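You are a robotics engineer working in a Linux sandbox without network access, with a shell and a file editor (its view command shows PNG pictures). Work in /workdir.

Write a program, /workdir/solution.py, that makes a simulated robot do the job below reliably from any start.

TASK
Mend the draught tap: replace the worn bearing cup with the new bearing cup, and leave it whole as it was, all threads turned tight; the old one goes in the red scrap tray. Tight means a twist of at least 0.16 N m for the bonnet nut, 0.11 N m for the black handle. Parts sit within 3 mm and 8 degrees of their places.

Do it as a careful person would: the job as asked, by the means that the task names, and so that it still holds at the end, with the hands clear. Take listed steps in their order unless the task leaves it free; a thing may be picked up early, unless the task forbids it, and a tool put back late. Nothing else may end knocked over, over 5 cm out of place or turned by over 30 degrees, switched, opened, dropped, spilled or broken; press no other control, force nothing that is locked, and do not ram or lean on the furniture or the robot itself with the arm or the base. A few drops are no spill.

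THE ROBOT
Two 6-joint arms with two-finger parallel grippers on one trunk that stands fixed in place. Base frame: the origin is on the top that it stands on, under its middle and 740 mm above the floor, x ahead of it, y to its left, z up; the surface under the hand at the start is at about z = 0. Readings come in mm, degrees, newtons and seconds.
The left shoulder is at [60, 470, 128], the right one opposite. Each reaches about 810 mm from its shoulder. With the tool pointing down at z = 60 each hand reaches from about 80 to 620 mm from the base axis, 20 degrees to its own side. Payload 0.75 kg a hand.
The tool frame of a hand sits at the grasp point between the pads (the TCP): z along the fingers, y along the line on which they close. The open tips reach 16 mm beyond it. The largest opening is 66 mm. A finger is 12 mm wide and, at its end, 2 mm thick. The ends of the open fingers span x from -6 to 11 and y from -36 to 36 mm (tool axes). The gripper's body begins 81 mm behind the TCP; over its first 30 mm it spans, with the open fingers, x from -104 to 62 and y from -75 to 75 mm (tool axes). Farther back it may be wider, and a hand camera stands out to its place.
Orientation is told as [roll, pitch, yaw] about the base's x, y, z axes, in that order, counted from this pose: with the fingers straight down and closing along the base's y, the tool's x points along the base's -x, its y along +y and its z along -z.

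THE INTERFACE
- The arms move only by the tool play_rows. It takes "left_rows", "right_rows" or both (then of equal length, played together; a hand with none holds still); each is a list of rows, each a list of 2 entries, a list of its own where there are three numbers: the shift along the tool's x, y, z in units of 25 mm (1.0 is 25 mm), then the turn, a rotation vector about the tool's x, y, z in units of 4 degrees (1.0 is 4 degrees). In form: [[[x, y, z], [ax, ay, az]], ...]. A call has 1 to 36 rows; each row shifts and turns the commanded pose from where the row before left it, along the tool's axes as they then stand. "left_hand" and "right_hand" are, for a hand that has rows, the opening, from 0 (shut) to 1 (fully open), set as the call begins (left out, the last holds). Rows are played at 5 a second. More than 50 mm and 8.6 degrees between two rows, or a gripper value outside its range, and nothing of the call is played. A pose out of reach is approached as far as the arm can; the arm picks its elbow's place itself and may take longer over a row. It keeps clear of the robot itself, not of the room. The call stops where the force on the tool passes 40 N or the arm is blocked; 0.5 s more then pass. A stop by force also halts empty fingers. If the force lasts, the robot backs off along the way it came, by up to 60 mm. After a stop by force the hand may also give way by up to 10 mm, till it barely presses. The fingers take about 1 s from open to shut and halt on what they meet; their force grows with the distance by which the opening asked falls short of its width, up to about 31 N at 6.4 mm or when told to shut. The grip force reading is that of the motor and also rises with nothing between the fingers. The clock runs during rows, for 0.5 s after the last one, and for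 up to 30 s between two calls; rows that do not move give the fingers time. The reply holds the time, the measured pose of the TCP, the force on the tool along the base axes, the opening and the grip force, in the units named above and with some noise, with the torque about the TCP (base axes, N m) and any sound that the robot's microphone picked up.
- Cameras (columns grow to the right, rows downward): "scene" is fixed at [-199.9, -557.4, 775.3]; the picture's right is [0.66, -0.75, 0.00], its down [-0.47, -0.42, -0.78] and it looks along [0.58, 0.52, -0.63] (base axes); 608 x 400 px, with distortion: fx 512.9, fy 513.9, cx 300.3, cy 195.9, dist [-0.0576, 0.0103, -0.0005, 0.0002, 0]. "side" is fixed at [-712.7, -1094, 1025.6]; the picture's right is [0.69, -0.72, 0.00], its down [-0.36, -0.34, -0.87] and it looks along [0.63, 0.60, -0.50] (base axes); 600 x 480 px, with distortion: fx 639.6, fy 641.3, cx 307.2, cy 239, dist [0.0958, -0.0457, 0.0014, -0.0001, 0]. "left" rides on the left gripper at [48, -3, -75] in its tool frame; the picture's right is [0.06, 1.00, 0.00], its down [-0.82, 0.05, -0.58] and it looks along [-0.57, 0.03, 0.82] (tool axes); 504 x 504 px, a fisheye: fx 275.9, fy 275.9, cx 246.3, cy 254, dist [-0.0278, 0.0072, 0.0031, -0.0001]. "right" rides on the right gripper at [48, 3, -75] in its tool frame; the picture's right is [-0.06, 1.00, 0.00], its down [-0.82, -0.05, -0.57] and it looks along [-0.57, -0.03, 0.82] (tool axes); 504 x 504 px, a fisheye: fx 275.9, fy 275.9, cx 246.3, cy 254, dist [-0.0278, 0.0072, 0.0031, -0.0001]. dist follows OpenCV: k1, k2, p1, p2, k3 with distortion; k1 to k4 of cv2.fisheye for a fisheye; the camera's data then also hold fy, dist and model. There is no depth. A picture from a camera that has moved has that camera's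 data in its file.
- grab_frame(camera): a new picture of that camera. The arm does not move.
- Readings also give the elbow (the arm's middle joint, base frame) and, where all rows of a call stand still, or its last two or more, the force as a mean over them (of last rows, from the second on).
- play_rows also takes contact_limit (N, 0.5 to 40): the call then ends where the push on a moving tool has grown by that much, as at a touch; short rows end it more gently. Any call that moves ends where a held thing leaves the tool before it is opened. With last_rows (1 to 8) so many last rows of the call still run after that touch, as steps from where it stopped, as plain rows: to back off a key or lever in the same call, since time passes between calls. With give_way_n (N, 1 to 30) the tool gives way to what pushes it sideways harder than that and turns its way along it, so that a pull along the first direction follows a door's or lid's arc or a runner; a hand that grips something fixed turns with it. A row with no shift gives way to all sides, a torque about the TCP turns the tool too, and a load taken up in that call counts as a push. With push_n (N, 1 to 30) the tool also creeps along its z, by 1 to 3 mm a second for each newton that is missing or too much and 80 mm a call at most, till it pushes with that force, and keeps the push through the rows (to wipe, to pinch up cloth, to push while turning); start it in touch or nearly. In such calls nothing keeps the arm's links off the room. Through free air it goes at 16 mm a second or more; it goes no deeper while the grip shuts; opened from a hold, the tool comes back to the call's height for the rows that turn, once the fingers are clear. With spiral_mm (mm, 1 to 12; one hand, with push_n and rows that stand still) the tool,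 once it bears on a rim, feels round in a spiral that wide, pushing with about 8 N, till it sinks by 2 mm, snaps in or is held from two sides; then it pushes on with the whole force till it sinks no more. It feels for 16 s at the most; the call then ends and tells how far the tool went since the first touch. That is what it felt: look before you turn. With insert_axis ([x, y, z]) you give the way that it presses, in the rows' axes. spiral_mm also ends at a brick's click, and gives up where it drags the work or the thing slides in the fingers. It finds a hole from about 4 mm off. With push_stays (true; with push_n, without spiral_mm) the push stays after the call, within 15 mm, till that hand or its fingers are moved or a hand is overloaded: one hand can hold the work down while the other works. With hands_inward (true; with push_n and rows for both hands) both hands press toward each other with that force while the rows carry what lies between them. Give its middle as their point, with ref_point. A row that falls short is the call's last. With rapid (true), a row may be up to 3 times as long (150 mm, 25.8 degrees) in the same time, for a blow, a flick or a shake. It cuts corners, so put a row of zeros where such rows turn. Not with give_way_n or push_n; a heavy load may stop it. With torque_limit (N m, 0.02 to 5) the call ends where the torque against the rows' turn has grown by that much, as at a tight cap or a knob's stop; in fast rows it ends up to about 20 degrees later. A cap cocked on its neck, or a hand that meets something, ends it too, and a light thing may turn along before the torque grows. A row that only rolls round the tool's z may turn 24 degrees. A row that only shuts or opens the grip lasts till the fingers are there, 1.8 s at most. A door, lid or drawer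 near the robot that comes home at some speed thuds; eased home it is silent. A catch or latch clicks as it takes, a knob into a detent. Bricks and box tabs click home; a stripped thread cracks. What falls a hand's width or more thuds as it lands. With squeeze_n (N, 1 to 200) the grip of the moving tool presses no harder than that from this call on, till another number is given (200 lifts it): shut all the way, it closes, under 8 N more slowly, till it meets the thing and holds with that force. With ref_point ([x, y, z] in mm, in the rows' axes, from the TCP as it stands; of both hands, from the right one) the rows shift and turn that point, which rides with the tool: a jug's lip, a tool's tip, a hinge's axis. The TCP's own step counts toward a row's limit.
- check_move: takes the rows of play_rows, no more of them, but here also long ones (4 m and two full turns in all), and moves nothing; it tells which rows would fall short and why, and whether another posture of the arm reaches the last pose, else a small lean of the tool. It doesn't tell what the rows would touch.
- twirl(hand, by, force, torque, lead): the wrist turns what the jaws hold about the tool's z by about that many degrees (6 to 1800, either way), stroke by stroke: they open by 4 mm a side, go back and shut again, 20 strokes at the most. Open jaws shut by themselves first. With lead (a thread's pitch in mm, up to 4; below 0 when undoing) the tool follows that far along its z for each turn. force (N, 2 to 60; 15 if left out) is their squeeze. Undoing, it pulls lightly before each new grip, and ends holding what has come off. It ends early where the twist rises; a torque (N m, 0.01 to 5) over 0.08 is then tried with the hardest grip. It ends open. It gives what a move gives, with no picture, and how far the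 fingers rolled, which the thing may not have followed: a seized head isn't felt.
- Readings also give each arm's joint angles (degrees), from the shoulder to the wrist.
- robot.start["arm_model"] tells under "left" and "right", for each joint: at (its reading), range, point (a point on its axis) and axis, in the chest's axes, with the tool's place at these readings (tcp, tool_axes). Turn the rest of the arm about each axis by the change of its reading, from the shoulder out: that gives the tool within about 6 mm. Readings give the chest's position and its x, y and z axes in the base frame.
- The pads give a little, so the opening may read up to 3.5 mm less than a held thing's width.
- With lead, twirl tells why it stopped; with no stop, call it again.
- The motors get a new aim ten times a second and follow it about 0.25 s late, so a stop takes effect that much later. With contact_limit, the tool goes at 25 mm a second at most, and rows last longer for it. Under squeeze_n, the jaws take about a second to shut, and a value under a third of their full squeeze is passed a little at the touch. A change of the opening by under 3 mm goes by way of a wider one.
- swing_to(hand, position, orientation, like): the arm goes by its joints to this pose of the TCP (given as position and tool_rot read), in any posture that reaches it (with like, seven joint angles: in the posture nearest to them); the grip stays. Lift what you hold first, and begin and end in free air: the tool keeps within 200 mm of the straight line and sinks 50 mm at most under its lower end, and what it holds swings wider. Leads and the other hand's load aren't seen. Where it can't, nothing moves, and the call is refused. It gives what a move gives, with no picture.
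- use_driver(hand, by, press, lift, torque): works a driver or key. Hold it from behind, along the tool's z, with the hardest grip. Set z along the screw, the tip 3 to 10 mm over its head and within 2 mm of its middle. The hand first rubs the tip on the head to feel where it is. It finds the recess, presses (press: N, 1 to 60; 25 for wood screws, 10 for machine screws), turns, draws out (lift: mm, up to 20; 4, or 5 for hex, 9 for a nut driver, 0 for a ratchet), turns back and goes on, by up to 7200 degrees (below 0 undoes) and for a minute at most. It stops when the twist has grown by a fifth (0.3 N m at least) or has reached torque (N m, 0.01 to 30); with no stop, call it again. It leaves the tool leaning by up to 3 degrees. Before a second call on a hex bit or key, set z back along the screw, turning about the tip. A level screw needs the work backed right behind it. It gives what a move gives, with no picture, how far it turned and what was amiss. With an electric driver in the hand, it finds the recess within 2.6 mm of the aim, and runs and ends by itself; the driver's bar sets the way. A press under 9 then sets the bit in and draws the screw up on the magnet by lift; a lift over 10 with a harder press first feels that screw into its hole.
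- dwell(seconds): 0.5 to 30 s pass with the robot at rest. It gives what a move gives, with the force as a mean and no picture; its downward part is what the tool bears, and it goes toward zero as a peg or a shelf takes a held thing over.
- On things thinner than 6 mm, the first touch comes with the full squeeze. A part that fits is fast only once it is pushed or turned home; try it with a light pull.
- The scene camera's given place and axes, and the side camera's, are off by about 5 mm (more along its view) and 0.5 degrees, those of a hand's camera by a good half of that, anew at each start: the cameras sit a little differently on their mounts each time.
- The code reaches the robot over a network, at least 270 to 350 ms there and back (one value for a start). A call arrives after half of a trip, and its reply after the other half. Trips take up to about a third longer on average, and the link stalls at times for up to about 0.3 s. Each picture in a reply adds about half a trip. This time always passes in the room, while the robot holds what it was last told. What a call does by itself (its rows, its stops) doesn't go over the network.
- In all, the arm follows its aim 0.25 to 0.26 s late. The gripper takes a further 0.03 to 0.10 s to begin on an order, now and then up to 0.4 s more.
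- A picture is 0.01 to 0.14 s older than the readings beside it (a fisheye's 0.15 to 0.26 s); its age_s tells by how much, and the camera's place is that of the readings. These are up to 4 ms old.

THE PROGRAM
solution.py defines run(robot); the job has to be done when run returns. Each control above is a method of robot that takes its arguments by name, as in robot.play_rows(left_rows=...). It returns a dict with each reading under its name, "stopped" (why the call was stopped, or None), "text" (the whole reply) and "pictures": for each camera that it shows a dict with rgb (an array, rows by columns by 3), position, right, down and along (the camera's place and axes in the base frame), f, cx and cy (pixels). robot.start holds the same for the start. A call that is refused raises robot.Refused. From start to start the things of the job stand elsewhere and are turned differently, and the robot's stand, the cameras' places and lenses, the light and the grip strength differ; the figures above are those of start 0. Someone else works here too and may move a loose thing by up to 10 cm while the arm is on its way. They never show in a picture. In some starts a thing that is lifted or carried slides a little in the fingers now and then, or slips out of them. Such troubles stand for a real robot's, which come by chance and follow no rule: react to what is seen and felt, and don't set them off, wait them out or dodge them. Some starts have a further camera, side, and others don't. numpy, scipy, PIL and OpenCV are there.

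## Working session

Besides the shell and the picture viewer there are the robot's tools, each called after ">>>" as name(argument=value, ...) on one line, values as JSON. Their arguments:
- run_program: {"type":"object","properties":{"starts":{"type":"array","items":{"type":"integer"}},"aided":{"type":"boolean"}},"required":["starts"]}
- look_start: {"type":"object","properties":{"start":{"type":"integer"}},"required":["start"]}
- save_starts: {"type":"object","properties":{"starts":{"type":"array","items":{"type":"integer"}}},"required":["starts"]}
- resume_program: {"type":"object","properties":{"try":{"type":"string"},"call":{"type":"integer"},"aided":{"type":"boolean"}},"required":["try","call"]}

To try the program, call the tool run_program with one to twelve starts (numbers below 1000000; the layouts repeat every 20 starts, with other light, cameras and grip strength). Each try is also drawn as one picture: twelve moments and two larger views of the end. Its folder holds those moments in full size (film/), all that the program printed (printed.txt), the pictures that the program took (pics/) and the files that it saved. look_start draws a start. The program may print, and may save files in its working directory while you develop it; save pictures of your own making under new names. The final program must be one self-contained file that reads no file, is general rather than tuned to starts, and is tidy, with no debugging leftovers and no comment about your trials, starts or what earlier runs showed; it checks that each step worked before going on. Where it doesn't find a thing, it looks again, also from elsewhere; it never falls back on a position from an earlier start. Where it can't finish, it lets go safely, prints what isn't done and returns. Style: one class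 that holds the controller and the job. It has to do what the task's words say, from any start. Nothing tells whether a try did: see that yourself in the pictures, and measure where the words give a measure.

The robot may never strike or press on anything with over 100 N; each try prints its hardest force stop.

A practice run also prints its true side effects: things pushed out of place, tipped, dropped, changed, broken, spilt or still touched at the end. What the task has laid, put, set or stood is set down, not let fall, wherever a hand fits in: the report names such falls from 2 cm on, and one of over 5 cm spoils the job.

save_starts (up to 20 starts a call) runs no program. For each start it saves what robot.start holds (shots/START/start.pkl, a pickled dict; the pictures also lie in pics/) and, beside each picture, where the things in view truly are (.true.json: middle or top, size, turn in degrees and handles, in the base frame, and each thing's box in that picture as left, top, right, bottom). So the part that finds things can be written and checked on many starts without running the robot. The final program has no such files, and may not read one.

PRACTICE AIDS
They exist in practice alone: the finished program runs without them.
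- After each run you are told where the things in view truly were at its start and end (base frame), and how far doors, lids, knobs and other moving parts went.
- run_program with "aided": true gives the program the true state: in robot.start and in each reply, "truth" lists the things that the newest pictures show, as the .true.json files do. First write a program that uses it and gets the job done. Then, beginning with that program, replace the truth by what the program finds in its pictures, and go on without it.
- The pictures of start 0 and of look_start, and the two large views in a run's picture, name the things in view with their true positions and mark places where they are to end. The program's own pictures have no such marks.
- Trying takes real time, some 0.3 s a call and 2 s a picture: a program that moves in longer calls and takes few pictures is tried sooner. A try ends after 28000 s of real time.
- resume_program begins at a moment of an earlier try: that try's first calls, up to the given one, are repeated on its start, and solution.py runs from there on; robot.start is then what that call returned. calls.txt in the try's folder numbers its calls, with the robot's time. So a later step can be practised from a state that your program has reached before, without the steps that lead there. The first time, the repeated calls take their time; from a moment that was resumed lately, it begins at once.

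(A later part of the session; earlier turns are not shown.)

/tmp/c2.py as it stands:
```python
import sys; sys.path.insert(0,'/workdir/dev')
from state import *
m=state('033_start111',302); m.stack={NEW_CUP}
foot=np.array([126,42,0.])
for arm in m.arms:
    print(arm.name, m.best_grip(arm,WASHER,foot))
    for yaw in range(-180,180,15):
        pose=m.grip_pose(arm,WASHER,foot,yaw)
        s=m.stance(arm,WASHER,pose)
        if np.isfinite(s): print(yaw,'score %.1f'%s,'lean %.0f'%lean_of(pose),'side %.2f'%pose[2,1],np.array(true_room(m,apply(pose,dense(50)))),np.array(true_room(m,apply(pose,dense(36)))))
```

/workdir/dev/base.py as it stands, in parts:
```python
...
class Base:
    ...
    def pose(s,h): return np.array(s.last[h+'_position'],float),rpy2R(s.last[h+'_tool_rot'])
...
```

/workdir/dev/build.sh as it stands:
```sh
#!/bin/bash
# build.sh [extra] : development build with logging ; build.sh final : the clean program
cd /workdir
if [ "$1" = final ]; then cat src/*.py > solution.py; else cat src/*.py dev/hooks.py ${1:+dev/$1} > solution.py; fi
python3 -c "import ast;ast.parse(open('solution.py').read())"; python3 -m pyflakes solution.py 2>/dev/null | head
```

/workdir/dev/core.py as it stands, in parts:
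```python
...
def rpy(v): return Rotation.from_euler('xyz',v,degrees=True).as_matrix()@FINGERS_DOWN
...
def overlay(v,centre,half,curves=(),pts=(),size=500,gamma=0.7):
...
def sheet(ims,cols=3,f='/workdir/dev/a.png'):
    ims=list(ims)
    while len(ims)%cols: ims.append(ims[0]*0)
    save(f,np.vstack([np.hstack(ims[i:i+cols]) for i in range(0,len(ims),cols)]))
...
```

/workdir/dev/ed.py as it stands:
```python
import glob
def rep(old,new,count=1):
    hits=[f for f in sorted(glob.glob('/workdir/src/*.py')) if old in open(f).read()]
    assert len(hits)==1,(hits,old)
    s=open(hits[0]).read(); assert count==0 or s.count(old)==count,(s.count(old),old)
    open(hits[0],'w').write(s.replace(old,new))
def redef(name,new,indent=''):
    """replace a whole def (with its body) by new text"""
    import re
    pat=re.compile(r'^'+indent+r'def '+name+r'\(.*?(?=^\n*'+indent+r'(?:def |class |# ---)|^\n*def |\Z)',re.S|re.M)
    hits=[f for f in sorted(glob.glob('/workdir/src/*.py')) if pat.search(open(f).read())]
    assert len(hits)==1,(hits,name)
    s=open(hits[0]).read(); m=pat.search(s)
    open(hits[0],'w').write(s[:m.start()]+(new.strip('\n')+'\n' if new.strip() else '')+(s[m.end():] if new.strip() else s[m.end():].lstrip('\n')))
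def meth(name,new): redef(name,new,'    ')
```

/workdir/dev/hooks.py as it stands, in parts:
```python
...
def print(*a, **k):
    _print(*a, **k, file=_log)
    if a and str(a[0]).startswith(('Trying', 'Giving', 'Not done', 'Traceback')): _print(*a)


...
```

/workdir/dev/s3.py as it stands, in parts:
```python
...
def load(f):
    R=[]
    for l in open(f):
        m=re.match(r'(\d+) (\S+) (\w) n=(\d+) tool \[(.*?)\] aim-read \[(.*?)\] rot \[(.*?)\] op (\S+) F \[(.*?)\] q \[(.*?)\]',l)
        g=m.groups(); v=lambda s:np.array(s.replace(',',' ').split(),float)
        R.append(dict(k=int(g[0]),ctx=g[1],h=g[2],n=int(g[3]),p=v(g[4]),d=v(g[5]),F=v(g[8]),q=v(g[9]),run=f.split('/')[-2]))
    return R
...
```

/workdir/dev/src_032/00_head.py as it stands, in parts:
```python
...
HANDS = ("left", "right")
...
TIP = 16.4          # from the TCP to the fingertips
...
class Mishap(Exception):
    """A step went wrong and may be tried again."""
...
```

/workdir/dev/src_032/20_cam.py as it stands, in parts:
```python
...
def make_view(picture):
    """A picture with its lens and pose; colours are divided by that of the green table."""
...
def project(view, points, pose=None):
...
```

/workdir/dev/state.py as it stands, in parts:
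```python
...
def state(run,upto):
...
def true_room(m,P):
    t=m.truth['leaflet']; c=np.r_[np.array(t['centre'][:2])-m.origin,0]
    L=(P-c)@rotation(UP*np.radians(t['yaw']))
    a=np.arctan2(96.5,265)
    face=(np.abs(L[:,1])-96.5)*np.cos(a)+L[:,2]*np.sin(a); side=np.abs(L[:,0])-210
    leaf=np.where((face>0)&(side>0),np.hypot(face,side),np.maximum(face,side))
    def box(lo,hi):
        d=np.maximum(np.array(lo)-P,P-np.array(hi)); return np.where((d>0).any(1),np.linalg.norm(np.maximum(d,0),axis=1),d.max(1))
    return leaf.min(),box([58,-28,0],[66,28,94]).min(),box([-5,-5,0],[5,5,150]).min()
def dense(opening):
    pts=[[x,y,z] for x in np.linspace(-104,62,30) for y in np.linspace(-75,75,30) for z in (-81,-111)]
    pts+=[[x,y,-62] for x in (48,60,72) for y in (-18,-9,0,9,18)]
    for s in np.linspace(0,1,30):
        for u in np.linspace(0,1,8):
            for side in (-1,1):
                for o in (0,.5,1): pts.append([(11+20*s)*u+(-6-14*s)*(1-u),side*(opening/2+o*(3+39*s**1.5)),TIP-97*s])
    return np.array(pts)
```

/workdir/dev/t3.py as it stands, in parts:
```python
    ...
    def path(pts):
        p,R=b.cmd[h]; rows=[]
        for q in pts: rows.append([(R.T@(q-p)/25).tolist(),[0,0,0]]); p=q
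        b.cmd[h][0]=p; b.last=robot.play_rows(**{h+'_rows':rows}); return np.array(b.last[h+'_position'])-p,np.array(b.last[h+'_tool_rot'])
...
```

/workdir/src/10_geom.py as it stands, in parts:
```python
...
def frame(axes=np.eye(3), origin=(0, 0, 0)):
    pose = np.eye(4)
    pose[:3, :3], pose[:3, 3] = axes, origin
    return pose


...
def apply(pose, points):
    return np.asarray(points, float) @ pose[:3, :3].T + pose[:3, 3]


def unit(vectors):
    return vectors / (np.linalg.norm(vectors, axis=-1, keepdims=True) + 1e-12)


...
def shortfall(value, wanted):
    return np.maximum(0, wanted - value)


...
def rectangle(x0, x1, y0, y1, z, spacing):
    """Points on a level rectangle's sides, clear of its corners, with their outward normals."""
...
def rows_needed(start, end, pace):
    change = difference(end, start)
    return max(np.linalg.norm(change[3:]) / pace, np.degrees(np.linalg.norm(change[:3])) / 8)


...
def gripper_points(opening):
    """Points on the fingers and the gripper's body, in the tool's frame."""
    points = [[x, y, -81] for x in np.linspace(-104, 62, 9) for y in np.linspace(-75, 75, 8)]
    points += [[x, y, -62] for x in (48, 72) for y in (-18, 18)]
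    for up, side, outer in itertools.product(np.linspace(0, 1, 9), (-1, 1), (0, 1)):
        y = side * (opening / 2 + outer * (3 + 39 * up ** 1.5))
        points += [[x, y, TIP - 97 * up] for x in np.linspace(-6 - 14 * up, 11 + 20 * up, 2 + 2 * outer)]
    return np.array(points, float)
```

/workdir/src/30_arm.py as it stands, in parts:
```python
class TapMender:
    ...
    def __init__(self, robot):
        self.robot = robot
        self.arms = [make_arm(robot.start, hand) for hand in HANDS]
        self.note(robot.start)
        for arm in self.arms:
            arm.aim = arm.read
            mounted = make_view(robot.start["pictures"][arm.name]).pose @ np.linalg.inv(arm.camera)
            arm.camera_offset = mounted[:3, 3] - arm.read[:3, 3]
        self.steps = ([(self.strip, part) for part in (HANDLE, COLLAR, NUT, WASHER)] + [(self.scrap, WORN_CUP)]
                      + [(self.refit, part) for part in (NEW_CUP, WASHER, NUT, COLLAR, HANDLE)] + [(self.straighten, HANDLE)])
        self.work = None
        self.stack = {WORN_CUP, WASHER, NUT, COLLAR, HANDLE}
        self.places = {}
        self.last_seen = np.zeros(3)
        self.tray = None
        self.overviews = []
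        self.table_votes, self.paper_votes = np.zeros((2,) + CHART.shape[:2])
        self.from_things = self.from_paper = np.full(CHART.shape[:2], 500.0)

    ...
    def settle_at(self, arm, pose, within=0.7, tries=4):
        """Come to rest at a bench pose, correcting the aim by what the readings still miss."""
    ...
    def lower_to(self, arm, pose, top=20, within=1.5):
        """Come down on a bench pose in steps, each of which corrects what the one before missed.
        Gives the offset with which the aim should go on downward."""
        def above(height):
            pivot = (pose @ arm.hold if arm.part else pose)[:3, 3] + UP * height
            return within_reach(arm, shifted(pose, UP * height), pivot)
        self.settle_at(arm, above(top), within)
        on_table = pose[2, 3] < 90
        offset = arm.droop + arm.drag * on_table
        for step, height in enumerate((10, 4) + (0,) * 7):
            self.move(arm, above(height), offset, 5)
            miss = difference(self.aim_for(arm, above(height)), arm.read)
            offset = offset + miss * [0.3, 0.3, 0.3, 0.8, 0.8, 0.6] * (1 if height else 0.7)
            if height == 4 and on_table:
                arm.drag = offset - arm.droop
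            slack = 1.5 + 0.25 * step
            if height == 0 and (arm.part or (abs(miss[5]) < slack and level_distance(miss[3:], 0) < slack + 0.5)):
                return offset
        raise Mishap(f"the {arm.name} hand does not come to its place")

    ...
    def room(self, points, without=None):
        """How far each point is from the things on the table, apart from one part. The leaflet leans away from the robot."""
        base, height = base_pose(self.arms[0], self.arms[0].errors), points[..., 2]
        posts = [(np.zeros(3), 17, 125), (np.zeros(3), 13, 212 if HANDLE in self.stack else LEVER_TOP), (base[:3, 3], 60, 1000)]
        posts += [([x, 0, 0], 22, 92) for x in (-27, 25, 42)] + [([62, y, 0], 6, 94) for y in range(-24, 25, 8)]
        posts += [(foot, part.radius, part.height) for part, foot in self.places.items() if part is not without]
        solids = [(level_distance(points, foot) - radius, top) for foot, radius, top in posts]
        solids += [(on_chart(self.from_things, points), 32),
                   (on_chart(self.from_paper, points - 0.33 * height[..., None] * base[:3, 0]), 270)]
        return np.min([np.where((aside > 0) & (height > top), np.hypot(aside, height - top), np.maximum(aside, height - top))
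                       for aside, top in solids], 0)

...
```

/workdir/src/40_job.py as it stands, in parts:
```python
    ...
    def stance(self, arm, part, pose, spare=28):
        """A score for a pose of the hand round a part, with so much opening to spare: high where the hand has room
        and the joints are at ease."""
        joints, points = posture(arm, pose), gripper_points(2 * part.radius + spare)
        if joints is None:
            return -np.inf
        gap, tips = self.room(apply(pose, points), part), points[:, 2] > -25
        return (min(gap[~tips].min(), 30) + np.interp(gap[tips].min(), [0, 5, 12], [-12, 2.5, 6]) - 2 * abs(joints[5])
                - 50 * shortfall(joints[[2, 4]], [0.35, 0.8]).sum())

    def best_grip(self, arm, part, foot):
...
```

```bash
cd /workdir; cat > /tmp/c5.py <<'EOF'
import sys; sys.path.insert(0,'/workdir/dev')
from state import *
for d in sorted(glob.glob('/workdir/runs/0[23]*')):
    if not os.path.exists(d+'/log.txt') or d.split('/')[-1]<'027': continue
    T={}
    for f in sorted(glob.glob(d+'/v*.pkl')):
        p=pickle.load(open(f,'rb')); T.update({x['name']:x for x in p['truth']})
        if 'close_in' in f and p['tool'] is not None and p['tool'][2,3]<60 and 'leaflet' in T:
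            m=SimpleNamespace(truth=T,origin=p['origin'])
            P=dense(p['opening']); g=true_room(m,apply(p['tool'],P))
            if min(g)<8:
                each=[true_room(m,apply(p['tool'],q[None]))[0] for q in P[::7]]
                print(d.split('/')[-1],f.split('/')[-1],p['tool'][:3,3].round(),np.array(g).round(),'deepest at',P[::7][np.argmin(each)].round())
EOF
python3 /tmp/c5.py
```

```text
028_start42 v624_l_close_in.pkl [-88.   1.  20.] [220.  20.  -3.] deepest at [-104.   70.  -81.]
028_start47 v169_l_close_in.pkl [89. 72. 17.] [90.  4. 23.] deepest at [-104.   34.  -81.]
029_start55 v203_r_close_in.pkl [-14.  84.  24.] [105.  14.   6.] deepest at [ 56. -75. -81.]
029_start56 v215_l_close_in.pkl [134. -31.  26.] [-21.   3.  26.] deepest at [-104.   70.  -81.]
029_start58 v206_l_close_in.pkl [116.  48.  28.] [101.   3.  46.] deepest at [-64. -75. -81.]
030_start48 v258_r_close_in.pkl [  70. -107.   26.] [-31.  12.  40.] deepest at [-104.  -75.  -81.]
030_start64 v336_l_close_in.pkl [130.  21.  19.] [28.  5. 34.] deepest at [-104.  -39.  -81.]
030_start76 v220_l_close_in.pkl [136. -31.  25.] [-23.   4.  29.] deepest at [-104.   70.  -81.]
031_start68 v250_r_close_in.pkl [  72. -104.   27.] [-32.  15.  38.] deepest at [-104.  -75.  -81.]
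031_start68 v256_r_close_in.pkl [  70. -105.   28.] [-30.  15.  39.] deepest at [-104.  -75.  -81.]
031_start75 v202_r_close_in.pkl [-15.  84.  26.] [105.  16.   6.] deepest at [ 56. -75. -81.]
031_start88 v252_r_close_in.pkl [  72. -105.   28.] [-32.  15.  39.] deepest at [-104.  -75.  -81.]
031_start96 v217_l_close_in.pkl [134. -33.  25.] [-22.   5.  27.] deepest at [-104.   70.  -81.]
032_start82 v226_r_close_in.pkl [ 100. -219.   24.] [ -8.  85. 143.] deepest at [-104.  -75.  -81.]
033_start101 v254_r_close_in.pkl [ 173. -176.   28.] [-42.  97. 144.] deepest at [-104.  -75.  -81.]
033_start108 v244_r_close_in.pkl [  72. -106.   28.] [-33.  15.  39.] deepest at [-104.  -75.  -81.]
```

```bash
cd /workdir; cat > /tmp/c6.py <<'EOF'
import sys; sys.path.insert(0,'/workdir/dev')
from state import *
ims=[]
for S in sorted(glob.glob('/workdir/shots/*/start.pkl'))[:40]:
    st=pickle.load(open(S,'rb'))
    for cam in ('scene','side'):
        if cam not in st['pictures']: continue
        for h in HANDS:
            v=make_view(st['pictures'][cam]); v.rgb=st['pictures'][cam]['rgb']; v.name=S.split('/')[-2]+cam+h
            T=frame(rpy(st[h+'_tool_rot']),st[h+'_position'])
            c=project(v,apply(T,[0,0,-80]))
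            H,W=v.rgb.shape[:2]
            if not (60<c[0]<W-60 and 60<c[1]<H-60): continue
            half=int(170*v.focal[0]/np.linalg.norm(T[:3,3]-v.pose[:3,3]))
            P=np.vstack([rectangle(-104,62,-75,75,z,6)[0] for z in (-81,)])
            if len(ims)<9: ims.append(overlay(v,c,half,[project(v,apply(T,P))],size=450,gamma=0.5)[::-1,::-1])
sheet(ims)
EOF
python3 /tmp/c6.py
```

```text
(no output)
```

View /workdir/dev/a.png

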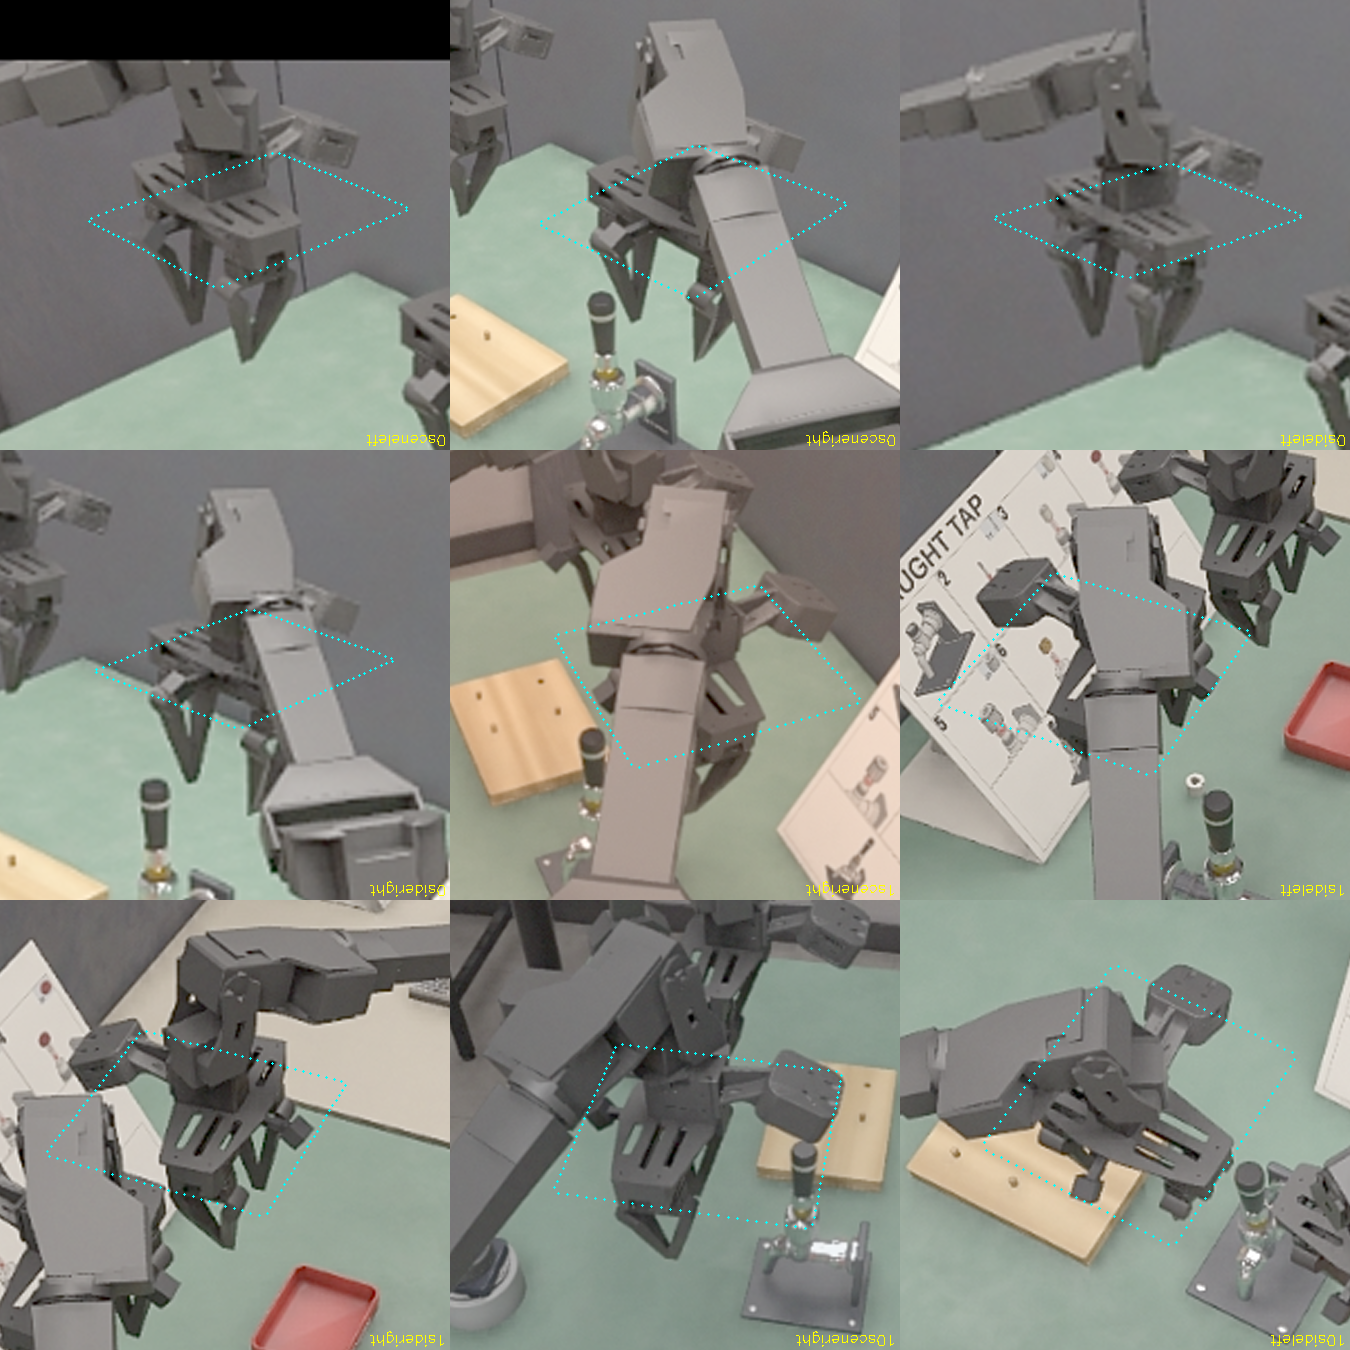

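```bash
cd /workdir; cat > /tmp/c6.py <<'EOF'
import sys; sys.path.insert(0,'/workdir/dev')
from state import *
def box(x0,x1,y0,y1,z0,z1):
    P=[]
    for s in np.linspace(0,1,14):
        for a in (0,1):
            for b in (0,1):
                P+=[[x0+(x1-x0)*s,(y0,y1)[a],(z0,z1)[b]],[(x0,x1)[a],y0+(y1-y0)*s,(z0,z1)[b]],[(x0,x1)[a],(y0,y1)[b],z0+(z1-z0)*s]]
    return np.array(P)
B=np.vstack([box(-25,25,-75,75,-112,-81),box(-104,-60,-22,22,-145,-105),box(42,62,-10,10,-88,-68)])
F=np.array([[x,side*(33+outer*(3+39*up**1.5)),TIP-97*up] for up in np.linspace(0,1,12) for side in (-1,1) for outer in (0,1) for x in (-6-14*up,11+20*up)])
ims=[]
for S in sorted(glob.glob('/workdir/shots/*/start.pkl'))[:40]:
    st=pickle.load(open(S,'rb'))
    for cam in ('scene','side'):
        if cam not in st['pictures']: continue
        for h in HANDS:
            v=make_view(st['pictures'][cam]); v.rgb=st['pictures'][cam]['rgb']; v.name=S.split('/')[-2]+cam+h
            T=frame(rpy(st[h+'_tool_rot']),st[h+'_position'])
            c=project(v,apply(T,[0,0,-70]))
            H,W=v.rgb.shape[:2]
            if not (60<c[0]<W-60 and 60<c[1]<H-60): continue
            half=int(135*v.focal[0]/np.linalg.norm(T[:3,3]-v.pose[:3,3]))
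            sight=unit(T[:3,3]-v.pose[:3,3])
            el=np.array(st[h+'_elbow'])-T[:3,3]
            ims.append((unit(el)@sight+0.8*sight[2],overlay(v,c,half,[project(v,apply(T,B))],[project(v,apply(T,F))],size=460,gamma=0.5)[::-1,::-1]))
ims.sort(key=lambda a:-a[0])
sheet([i[1] for i in ims[:18:2]])
EOF
python3 /tmp/c6.py
```

```text
(no output)
```

View /workdir/dev/a.png

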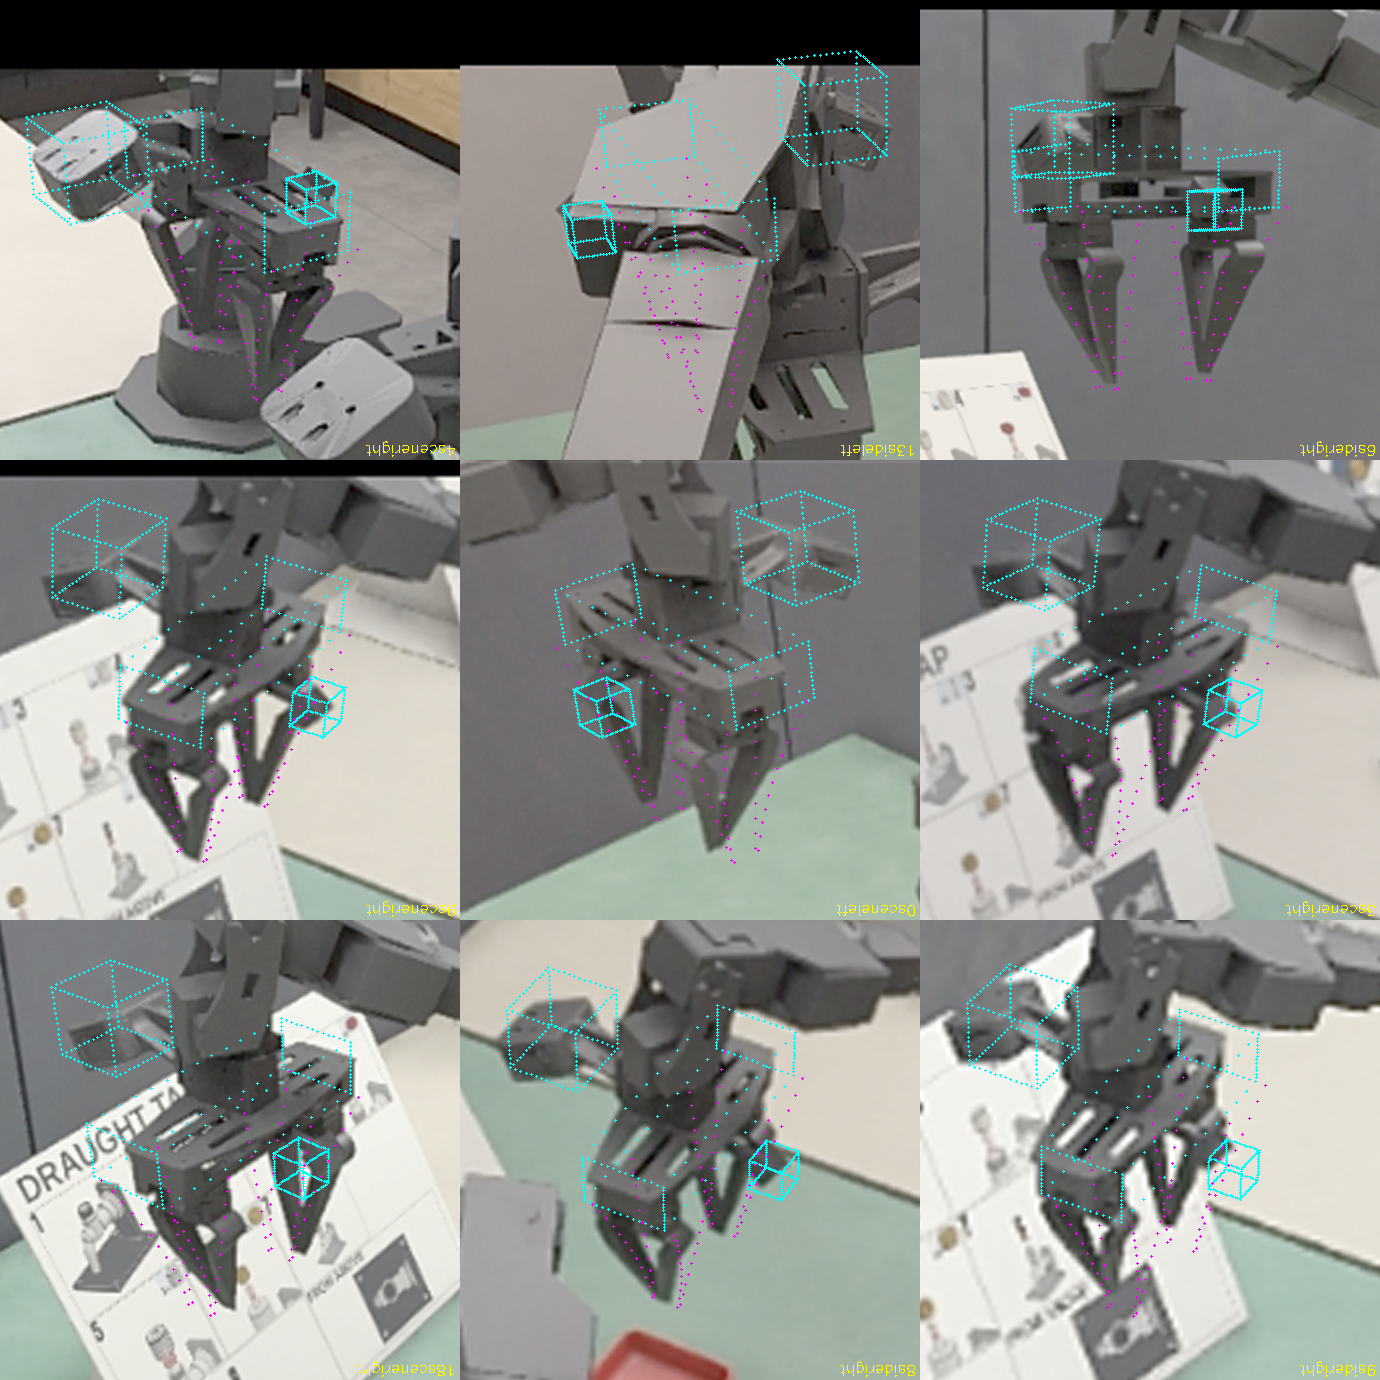

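```bash
cd /workdir/dev; cat > /tmp/e3.py <<'EOF'
from ed import *
rep('''    """Points on the fingers and the gripper's body, in the tool's frame."""
    points = [[x, y, -81] for x in np.linspace(-104, 62, 9) for y in np.linspace(-75, 75, 8)]
    points += [[x, y, -62] for x in (48, 72) for y in (-18, 18)]
''','''    """Points on the gripper's rail, its rear bracket, its camera and its fingers, in the tool's frame."""
    points = [[x, y, -81] for x in (-27, 0, 27) for y in np.linspace(-75, 75, 9)]
    points += [[x, y, -88] for x in np.linspace(-104, -44, 4) for y in (-25, 0, 25)]
    points += [[x, y, -63] for x in (45, 66) for y in (-14, 14)]
''')
rep('''        self.settle_at(arm, above(top), within)
''','''        self.barred.append(pose)
        self.settle_at(arm, above(top), within)
''')
rep('''                return offset
        raise Mishap(f"the {arm.name} hand does not come to its place")''','''                self.barred.pop()
                return offset
        raise Mishap(f"the {arm.name} hand does not come to its place")''')
rep('''        Gives the offset with which the aim should go on downward."""''','''        Gives the offset with which the aim should go on downward. A pose that is not reached stays barred."""''')
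rep('''        self.places = {}
''','''        self.places = {}
        self.barred = []
''')
rep('''                - 50 * shortfall(joints[[2, 4]], [0.35, 0.8]).sum())''','''                - 50 * shortfall(joints[[2, 4]], [0.35, 0.8]).sum()
                - 20 * sum(rows_needed(pose, other, 5) < 3 for other in self.barred))''')
rep('''        """A score for a pose of the hand round a part, with so much opening to spare: high where the hand has room
        and the joints are at ease."""''','''        """A score for a pose of the hand round a part, with so much opening to spare: high where the hand has room,
        the joints are at ease and nothing has barred the way before."""''')
EOF
PYTHONPATH=. python3 /tmp/e3.py; cd ..; python3 - <<'EOF'
s=open('dev/state.py').read()
a=s.index('    pts=[[x,y,z] for x in np.linspace(-104'); b=s.index('    for s in np.linspace(0,1,30)')
s=s[:a]+'''    pts=[[x,y,z] for x in np.linspace(-25,25,12) for y in np.linspace(-75,75,30) for z in (-81,-105)]
    pts+=[[x,y,z] for x in np.linspace(-104,-40,12) for y in np.linspace(-22,22,8) for z in (-95,-130)]
    pts+=[[x,y,-67] for x in (42,52,62) for y in (-10,0,10)]
'''+s[b:]
open('dev/state.py','w').write(s)
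EOF
python3 /tmp/c5.py; python3 /tmp/c2.py | head -26; time python3 dev/g2.py /tmp/new.pkl 033_start100 033_start101 033_start103 033_start106 033_start108 033_start111 033_start113 033_start114
```

```text
029_start56 v215_l_close_in.pkl [134. -31.  26.] [18.  3. 57.] deepest at [-25.  70. -81.]
030_start48 v258_r_close_in.pkl [  70. -107.   26.] [-13.  12.  41.] deepest at [-104.    3.  -95.]
030_start64 v336_l_close_in.pkl [130.  21.  19.] [33.  5. 66.] deepest at [-104.    3.  -95.]
030_start76 v220_l_close_in.pkl [136. -31.  25.] [15.  4. 60.] deepest at [-25.  70. -81.]
031_start68 v250_r_close_in.pkl [  72. -104.   27.] [-13.  15.  41.] deepest at [-104.    3.  -95.]
031_start68 v256_r_close_in.pkl [  70. -105.   28.] [-11.  15.  41.] deepest at [-104.    3.  -95.]
031_start88 v252_r_close_in.pkl [  72. -105.   28.] [-14.  15.  42.] deepest at [-104.    3.  -95.]
031_start96 v217_l_close_in.pkl [134. -33.  25.] [16.  5. 59.] deepest at [-25.  70. -81.]
033_start101 v254_r_close_in.pkl [ 173. -176.   28.] [-25. 104. 162.] deepest at [-104.    3.  -95.]
033_start108 v244_r_close_in.pkl [  72. -106.   28.] [-14.  15.  42.] deepest at [-104.    3.  -95.]
left (np.float64(15.055444054674549), -15)
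-180 score 10.6 lean 0 side 0.00 [28.18 18.   21.21] [30.03 18.   21.21]
-165 score 12.6 lean 0 side 0.00 [16.45 18.   20.49] [17.79 18.   20.49]
-150 score 9.6 lean 0 side 0.00 [11.85 18.   18.46] [11.85 18.   18.46]
-135 score 13.9 lean 0 side 0.00 [13.73 18.   32.91] [13.73 18.   32.91]
-120 score 14.4 lean 0 side 0.00 [ 9.82 15.68 59.3 ] [ 9.82 15.68 59.3 ]
-105 score 8.0 lean 0 side 0.00 [20.34  4.5  51.46] [20.34  4.5  51.46]
-90 score 3.1 lean 0 side 0.00 [37.72 -3.04 47.07] [37.72  2.02 47.07]
-75 score 6.6 lean 0 side 0.00 [13.5  -0.84 51.45] [13.5   4.   51.45]
-60 score -10.5 lean 0 side 0.00 [-7.07 -1.45 48.6 ] [-7.07  2.75 48.6 ]
-45 score -9.7 lean 0 side 0.00 [-7.41 -3.09 51.7 ] [-7.41  0.26 51.7 ]
-30 score -12.5 lean 0 side 0.00 [-4.78  2.99 62.39] [-4.78  4.76 63.91]
-15 score 15.1 lean 0 side 0.00 [19.88 15.08 74.11] [19.88 16.85 74.11]
0 score 2.4 lean 0 side 0.00 [30.79  4.   66.71] [30.79  4.   66.71]
15 score 4.9 lean 0 side 0.00 [14.26  2.04 66.6 ] [14.26  2.04 66.6 ]
30 score -0.2 lean 0 side 0.00 [11.89  3.04 65.93] [11.89  3.04 65.93]
45 score 5.8 lean 0 side 0.00 [13.74 10.5  71.52] [13.74 10.5  71.52]
60 score 14.2 lean 0 side 0.00 [10.52 13.65 66.41] [10.52 14.86 68.77]
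75 score 3.7 lean 0 side 0.00 [20.34  3.64 54.63] [23.82  1.69 54.63]
90 score -0.6 lean 0 side 0.00 [36.91 -3.04 48.08] [36.47  2.02 48.08]
105 score 3.3 lean 0 side 0.00 [30.12 -0.94 51.45] [30.12  3.94 51.45]
120 score 0.1 lean 0 side 0.00 [23.99 -1.63 48.31] [23.99  2.58 48.31]
150 score 4.3 lean 0 side 0.00 [27.53  4.   60.28] [27.53  4.   60.28]
165 score 12.2 lean 0 side 0.00 [37.99 15.05 45.08] [39.85 15.05 45.08]
right (np.float64(-18.239308722138645), 60)
-180 score -9.3 lean 23 side -0.31 [28.8  -2.27 -3.16] [32.41 -2.27 -3.16]
112 hit 8 <3 16 <8 30 | best possible hit 1 <3 6 <8 24
033_start100 [ 97. -38.   0.] left 0 6.3 [70.  1. 39.  3.] best 6 lean 0
033_start100 [-83.  27.   0.] left 15 8.9 [248.  38.  20.  -1.] best 3 lean 0
033_start103 [123. -65.   0.] right 75 -8.5 [-7.  0. 54.  5.] best -3 lean 0
033_start103 [  47. -140.    0.] right 135 0.5 [ 2. 43. 45. 33.] best 10 lean 0
033_start103 [-84. -36.   0.] right -15 8.7 [105.  41.  28.  -4.] best 10 lean 0
033_start103 [-82.  27.   0.] right 15 9.8 [159.  37.  19.  -1.] best 3 lean 0
033_start106 [108. -75.   0.] left 150 -16.6 [0. 9. 1. 2.] best 4 lean 7
033_start106 [ 99. -58.   0.] left 120 -5.1 [-7. 12. 27. 12.] best 5 lean 2
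033_start108 [141.  88.   0.] left 90 -0.6 [ 0. 32. 85. 47.] best 0 lean 0
033_start108 [-77.  42.   0.] left -180 7.7 [158.  75.  30.  -6.] best 12 lean 0
033_start111 [105.  -5.   0.] left 150 -2.3 [21.  0. 21.  4.] best 0 lean 2
033_start113 [-85.  28.   0.] left 15 9.2 [199.  39.  21.  -0.] best 3 lean 0
033_start113 [117.  -5.   0.] left -45 -4.0 [35. -4. 41. -4.] best 2 lean 6
033_start113 [96. 29.  0.] left 0 -2.3 [30.  2. 34.  2.] best 2 lean 0
real	1m42.154s
user	1m42.121s
sys	0m0.188s
```

```bash
cd /workdir; sed -i 's/points - 0.33 \* height/points - 0.45 * height/' src/30_arm.py; python3 - <<'EOF'
s=open('dev/state.py').read()
s=s.replace("    a=np.arctan2(96.5,265)\n    face=(np.abs(L[:,1])-96.5)*np.cos(a)+L[:,2]*np.sin(a)","    a=np.arctan2(134,265)\n    face=np.maximum((-L[:,1]-96.5)*np.cos(a)+L[:,2]*np.sin(a),L[:,1]-96.5)")
open('dev/state.py','w').write(s)
EOF
python3 /tmp/c5.py; dev/build.sh
```

```text
029_start56 v215_l_close_in.pkl [134. -31.  26.] [26.  3. 57.] deepest at [-1. 26. 16.]
030_start48 v258_r_close_in.pkl [  70. -107.   26.] [ 3. 12. 41.] deepest at [-104.    3.  -95.]
030_start64 v336_l_close_in.pkl [130.  21.  19.] [45.  5. 66.] deepest at [-104.    3.  -95.]
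030_start76 v220_l_close_in.pkl [136. -31.  25.] [23.  4. 60.] deepest at [-1. 26. 16.]
031_start68 v250_r_close_in.pkl [  72. -104.   27.] [ 3. 15. 41.] deepest at [-104.    3.  -95.]
031_start68 v256_r_close_in.pkl [  70. -105.   28.] [ 5. 15. 41.] deepest at [-104.    3.  -95.]
031_start88 v252_r_close_in.pkl [  72. -105.   28.] [ 2. 15. 42.] deepest at [-104.    3.  -95.]
031_start96 v217_l_close_in.pkl [134. -33.  25.] [24.  5. 59.] deepest at [-1. 26. 16.]
033_start101 v254_r_close_in.pkl [ 173. -176.   28.] [ -8. 104. 162.] deepest at [-104.    3.  -95.]
033_start108 v244_r_close_in.pkl [  72. -106.   28.] [ 2. 15. 42.] deepest at [-104.    3.  -95.]
```

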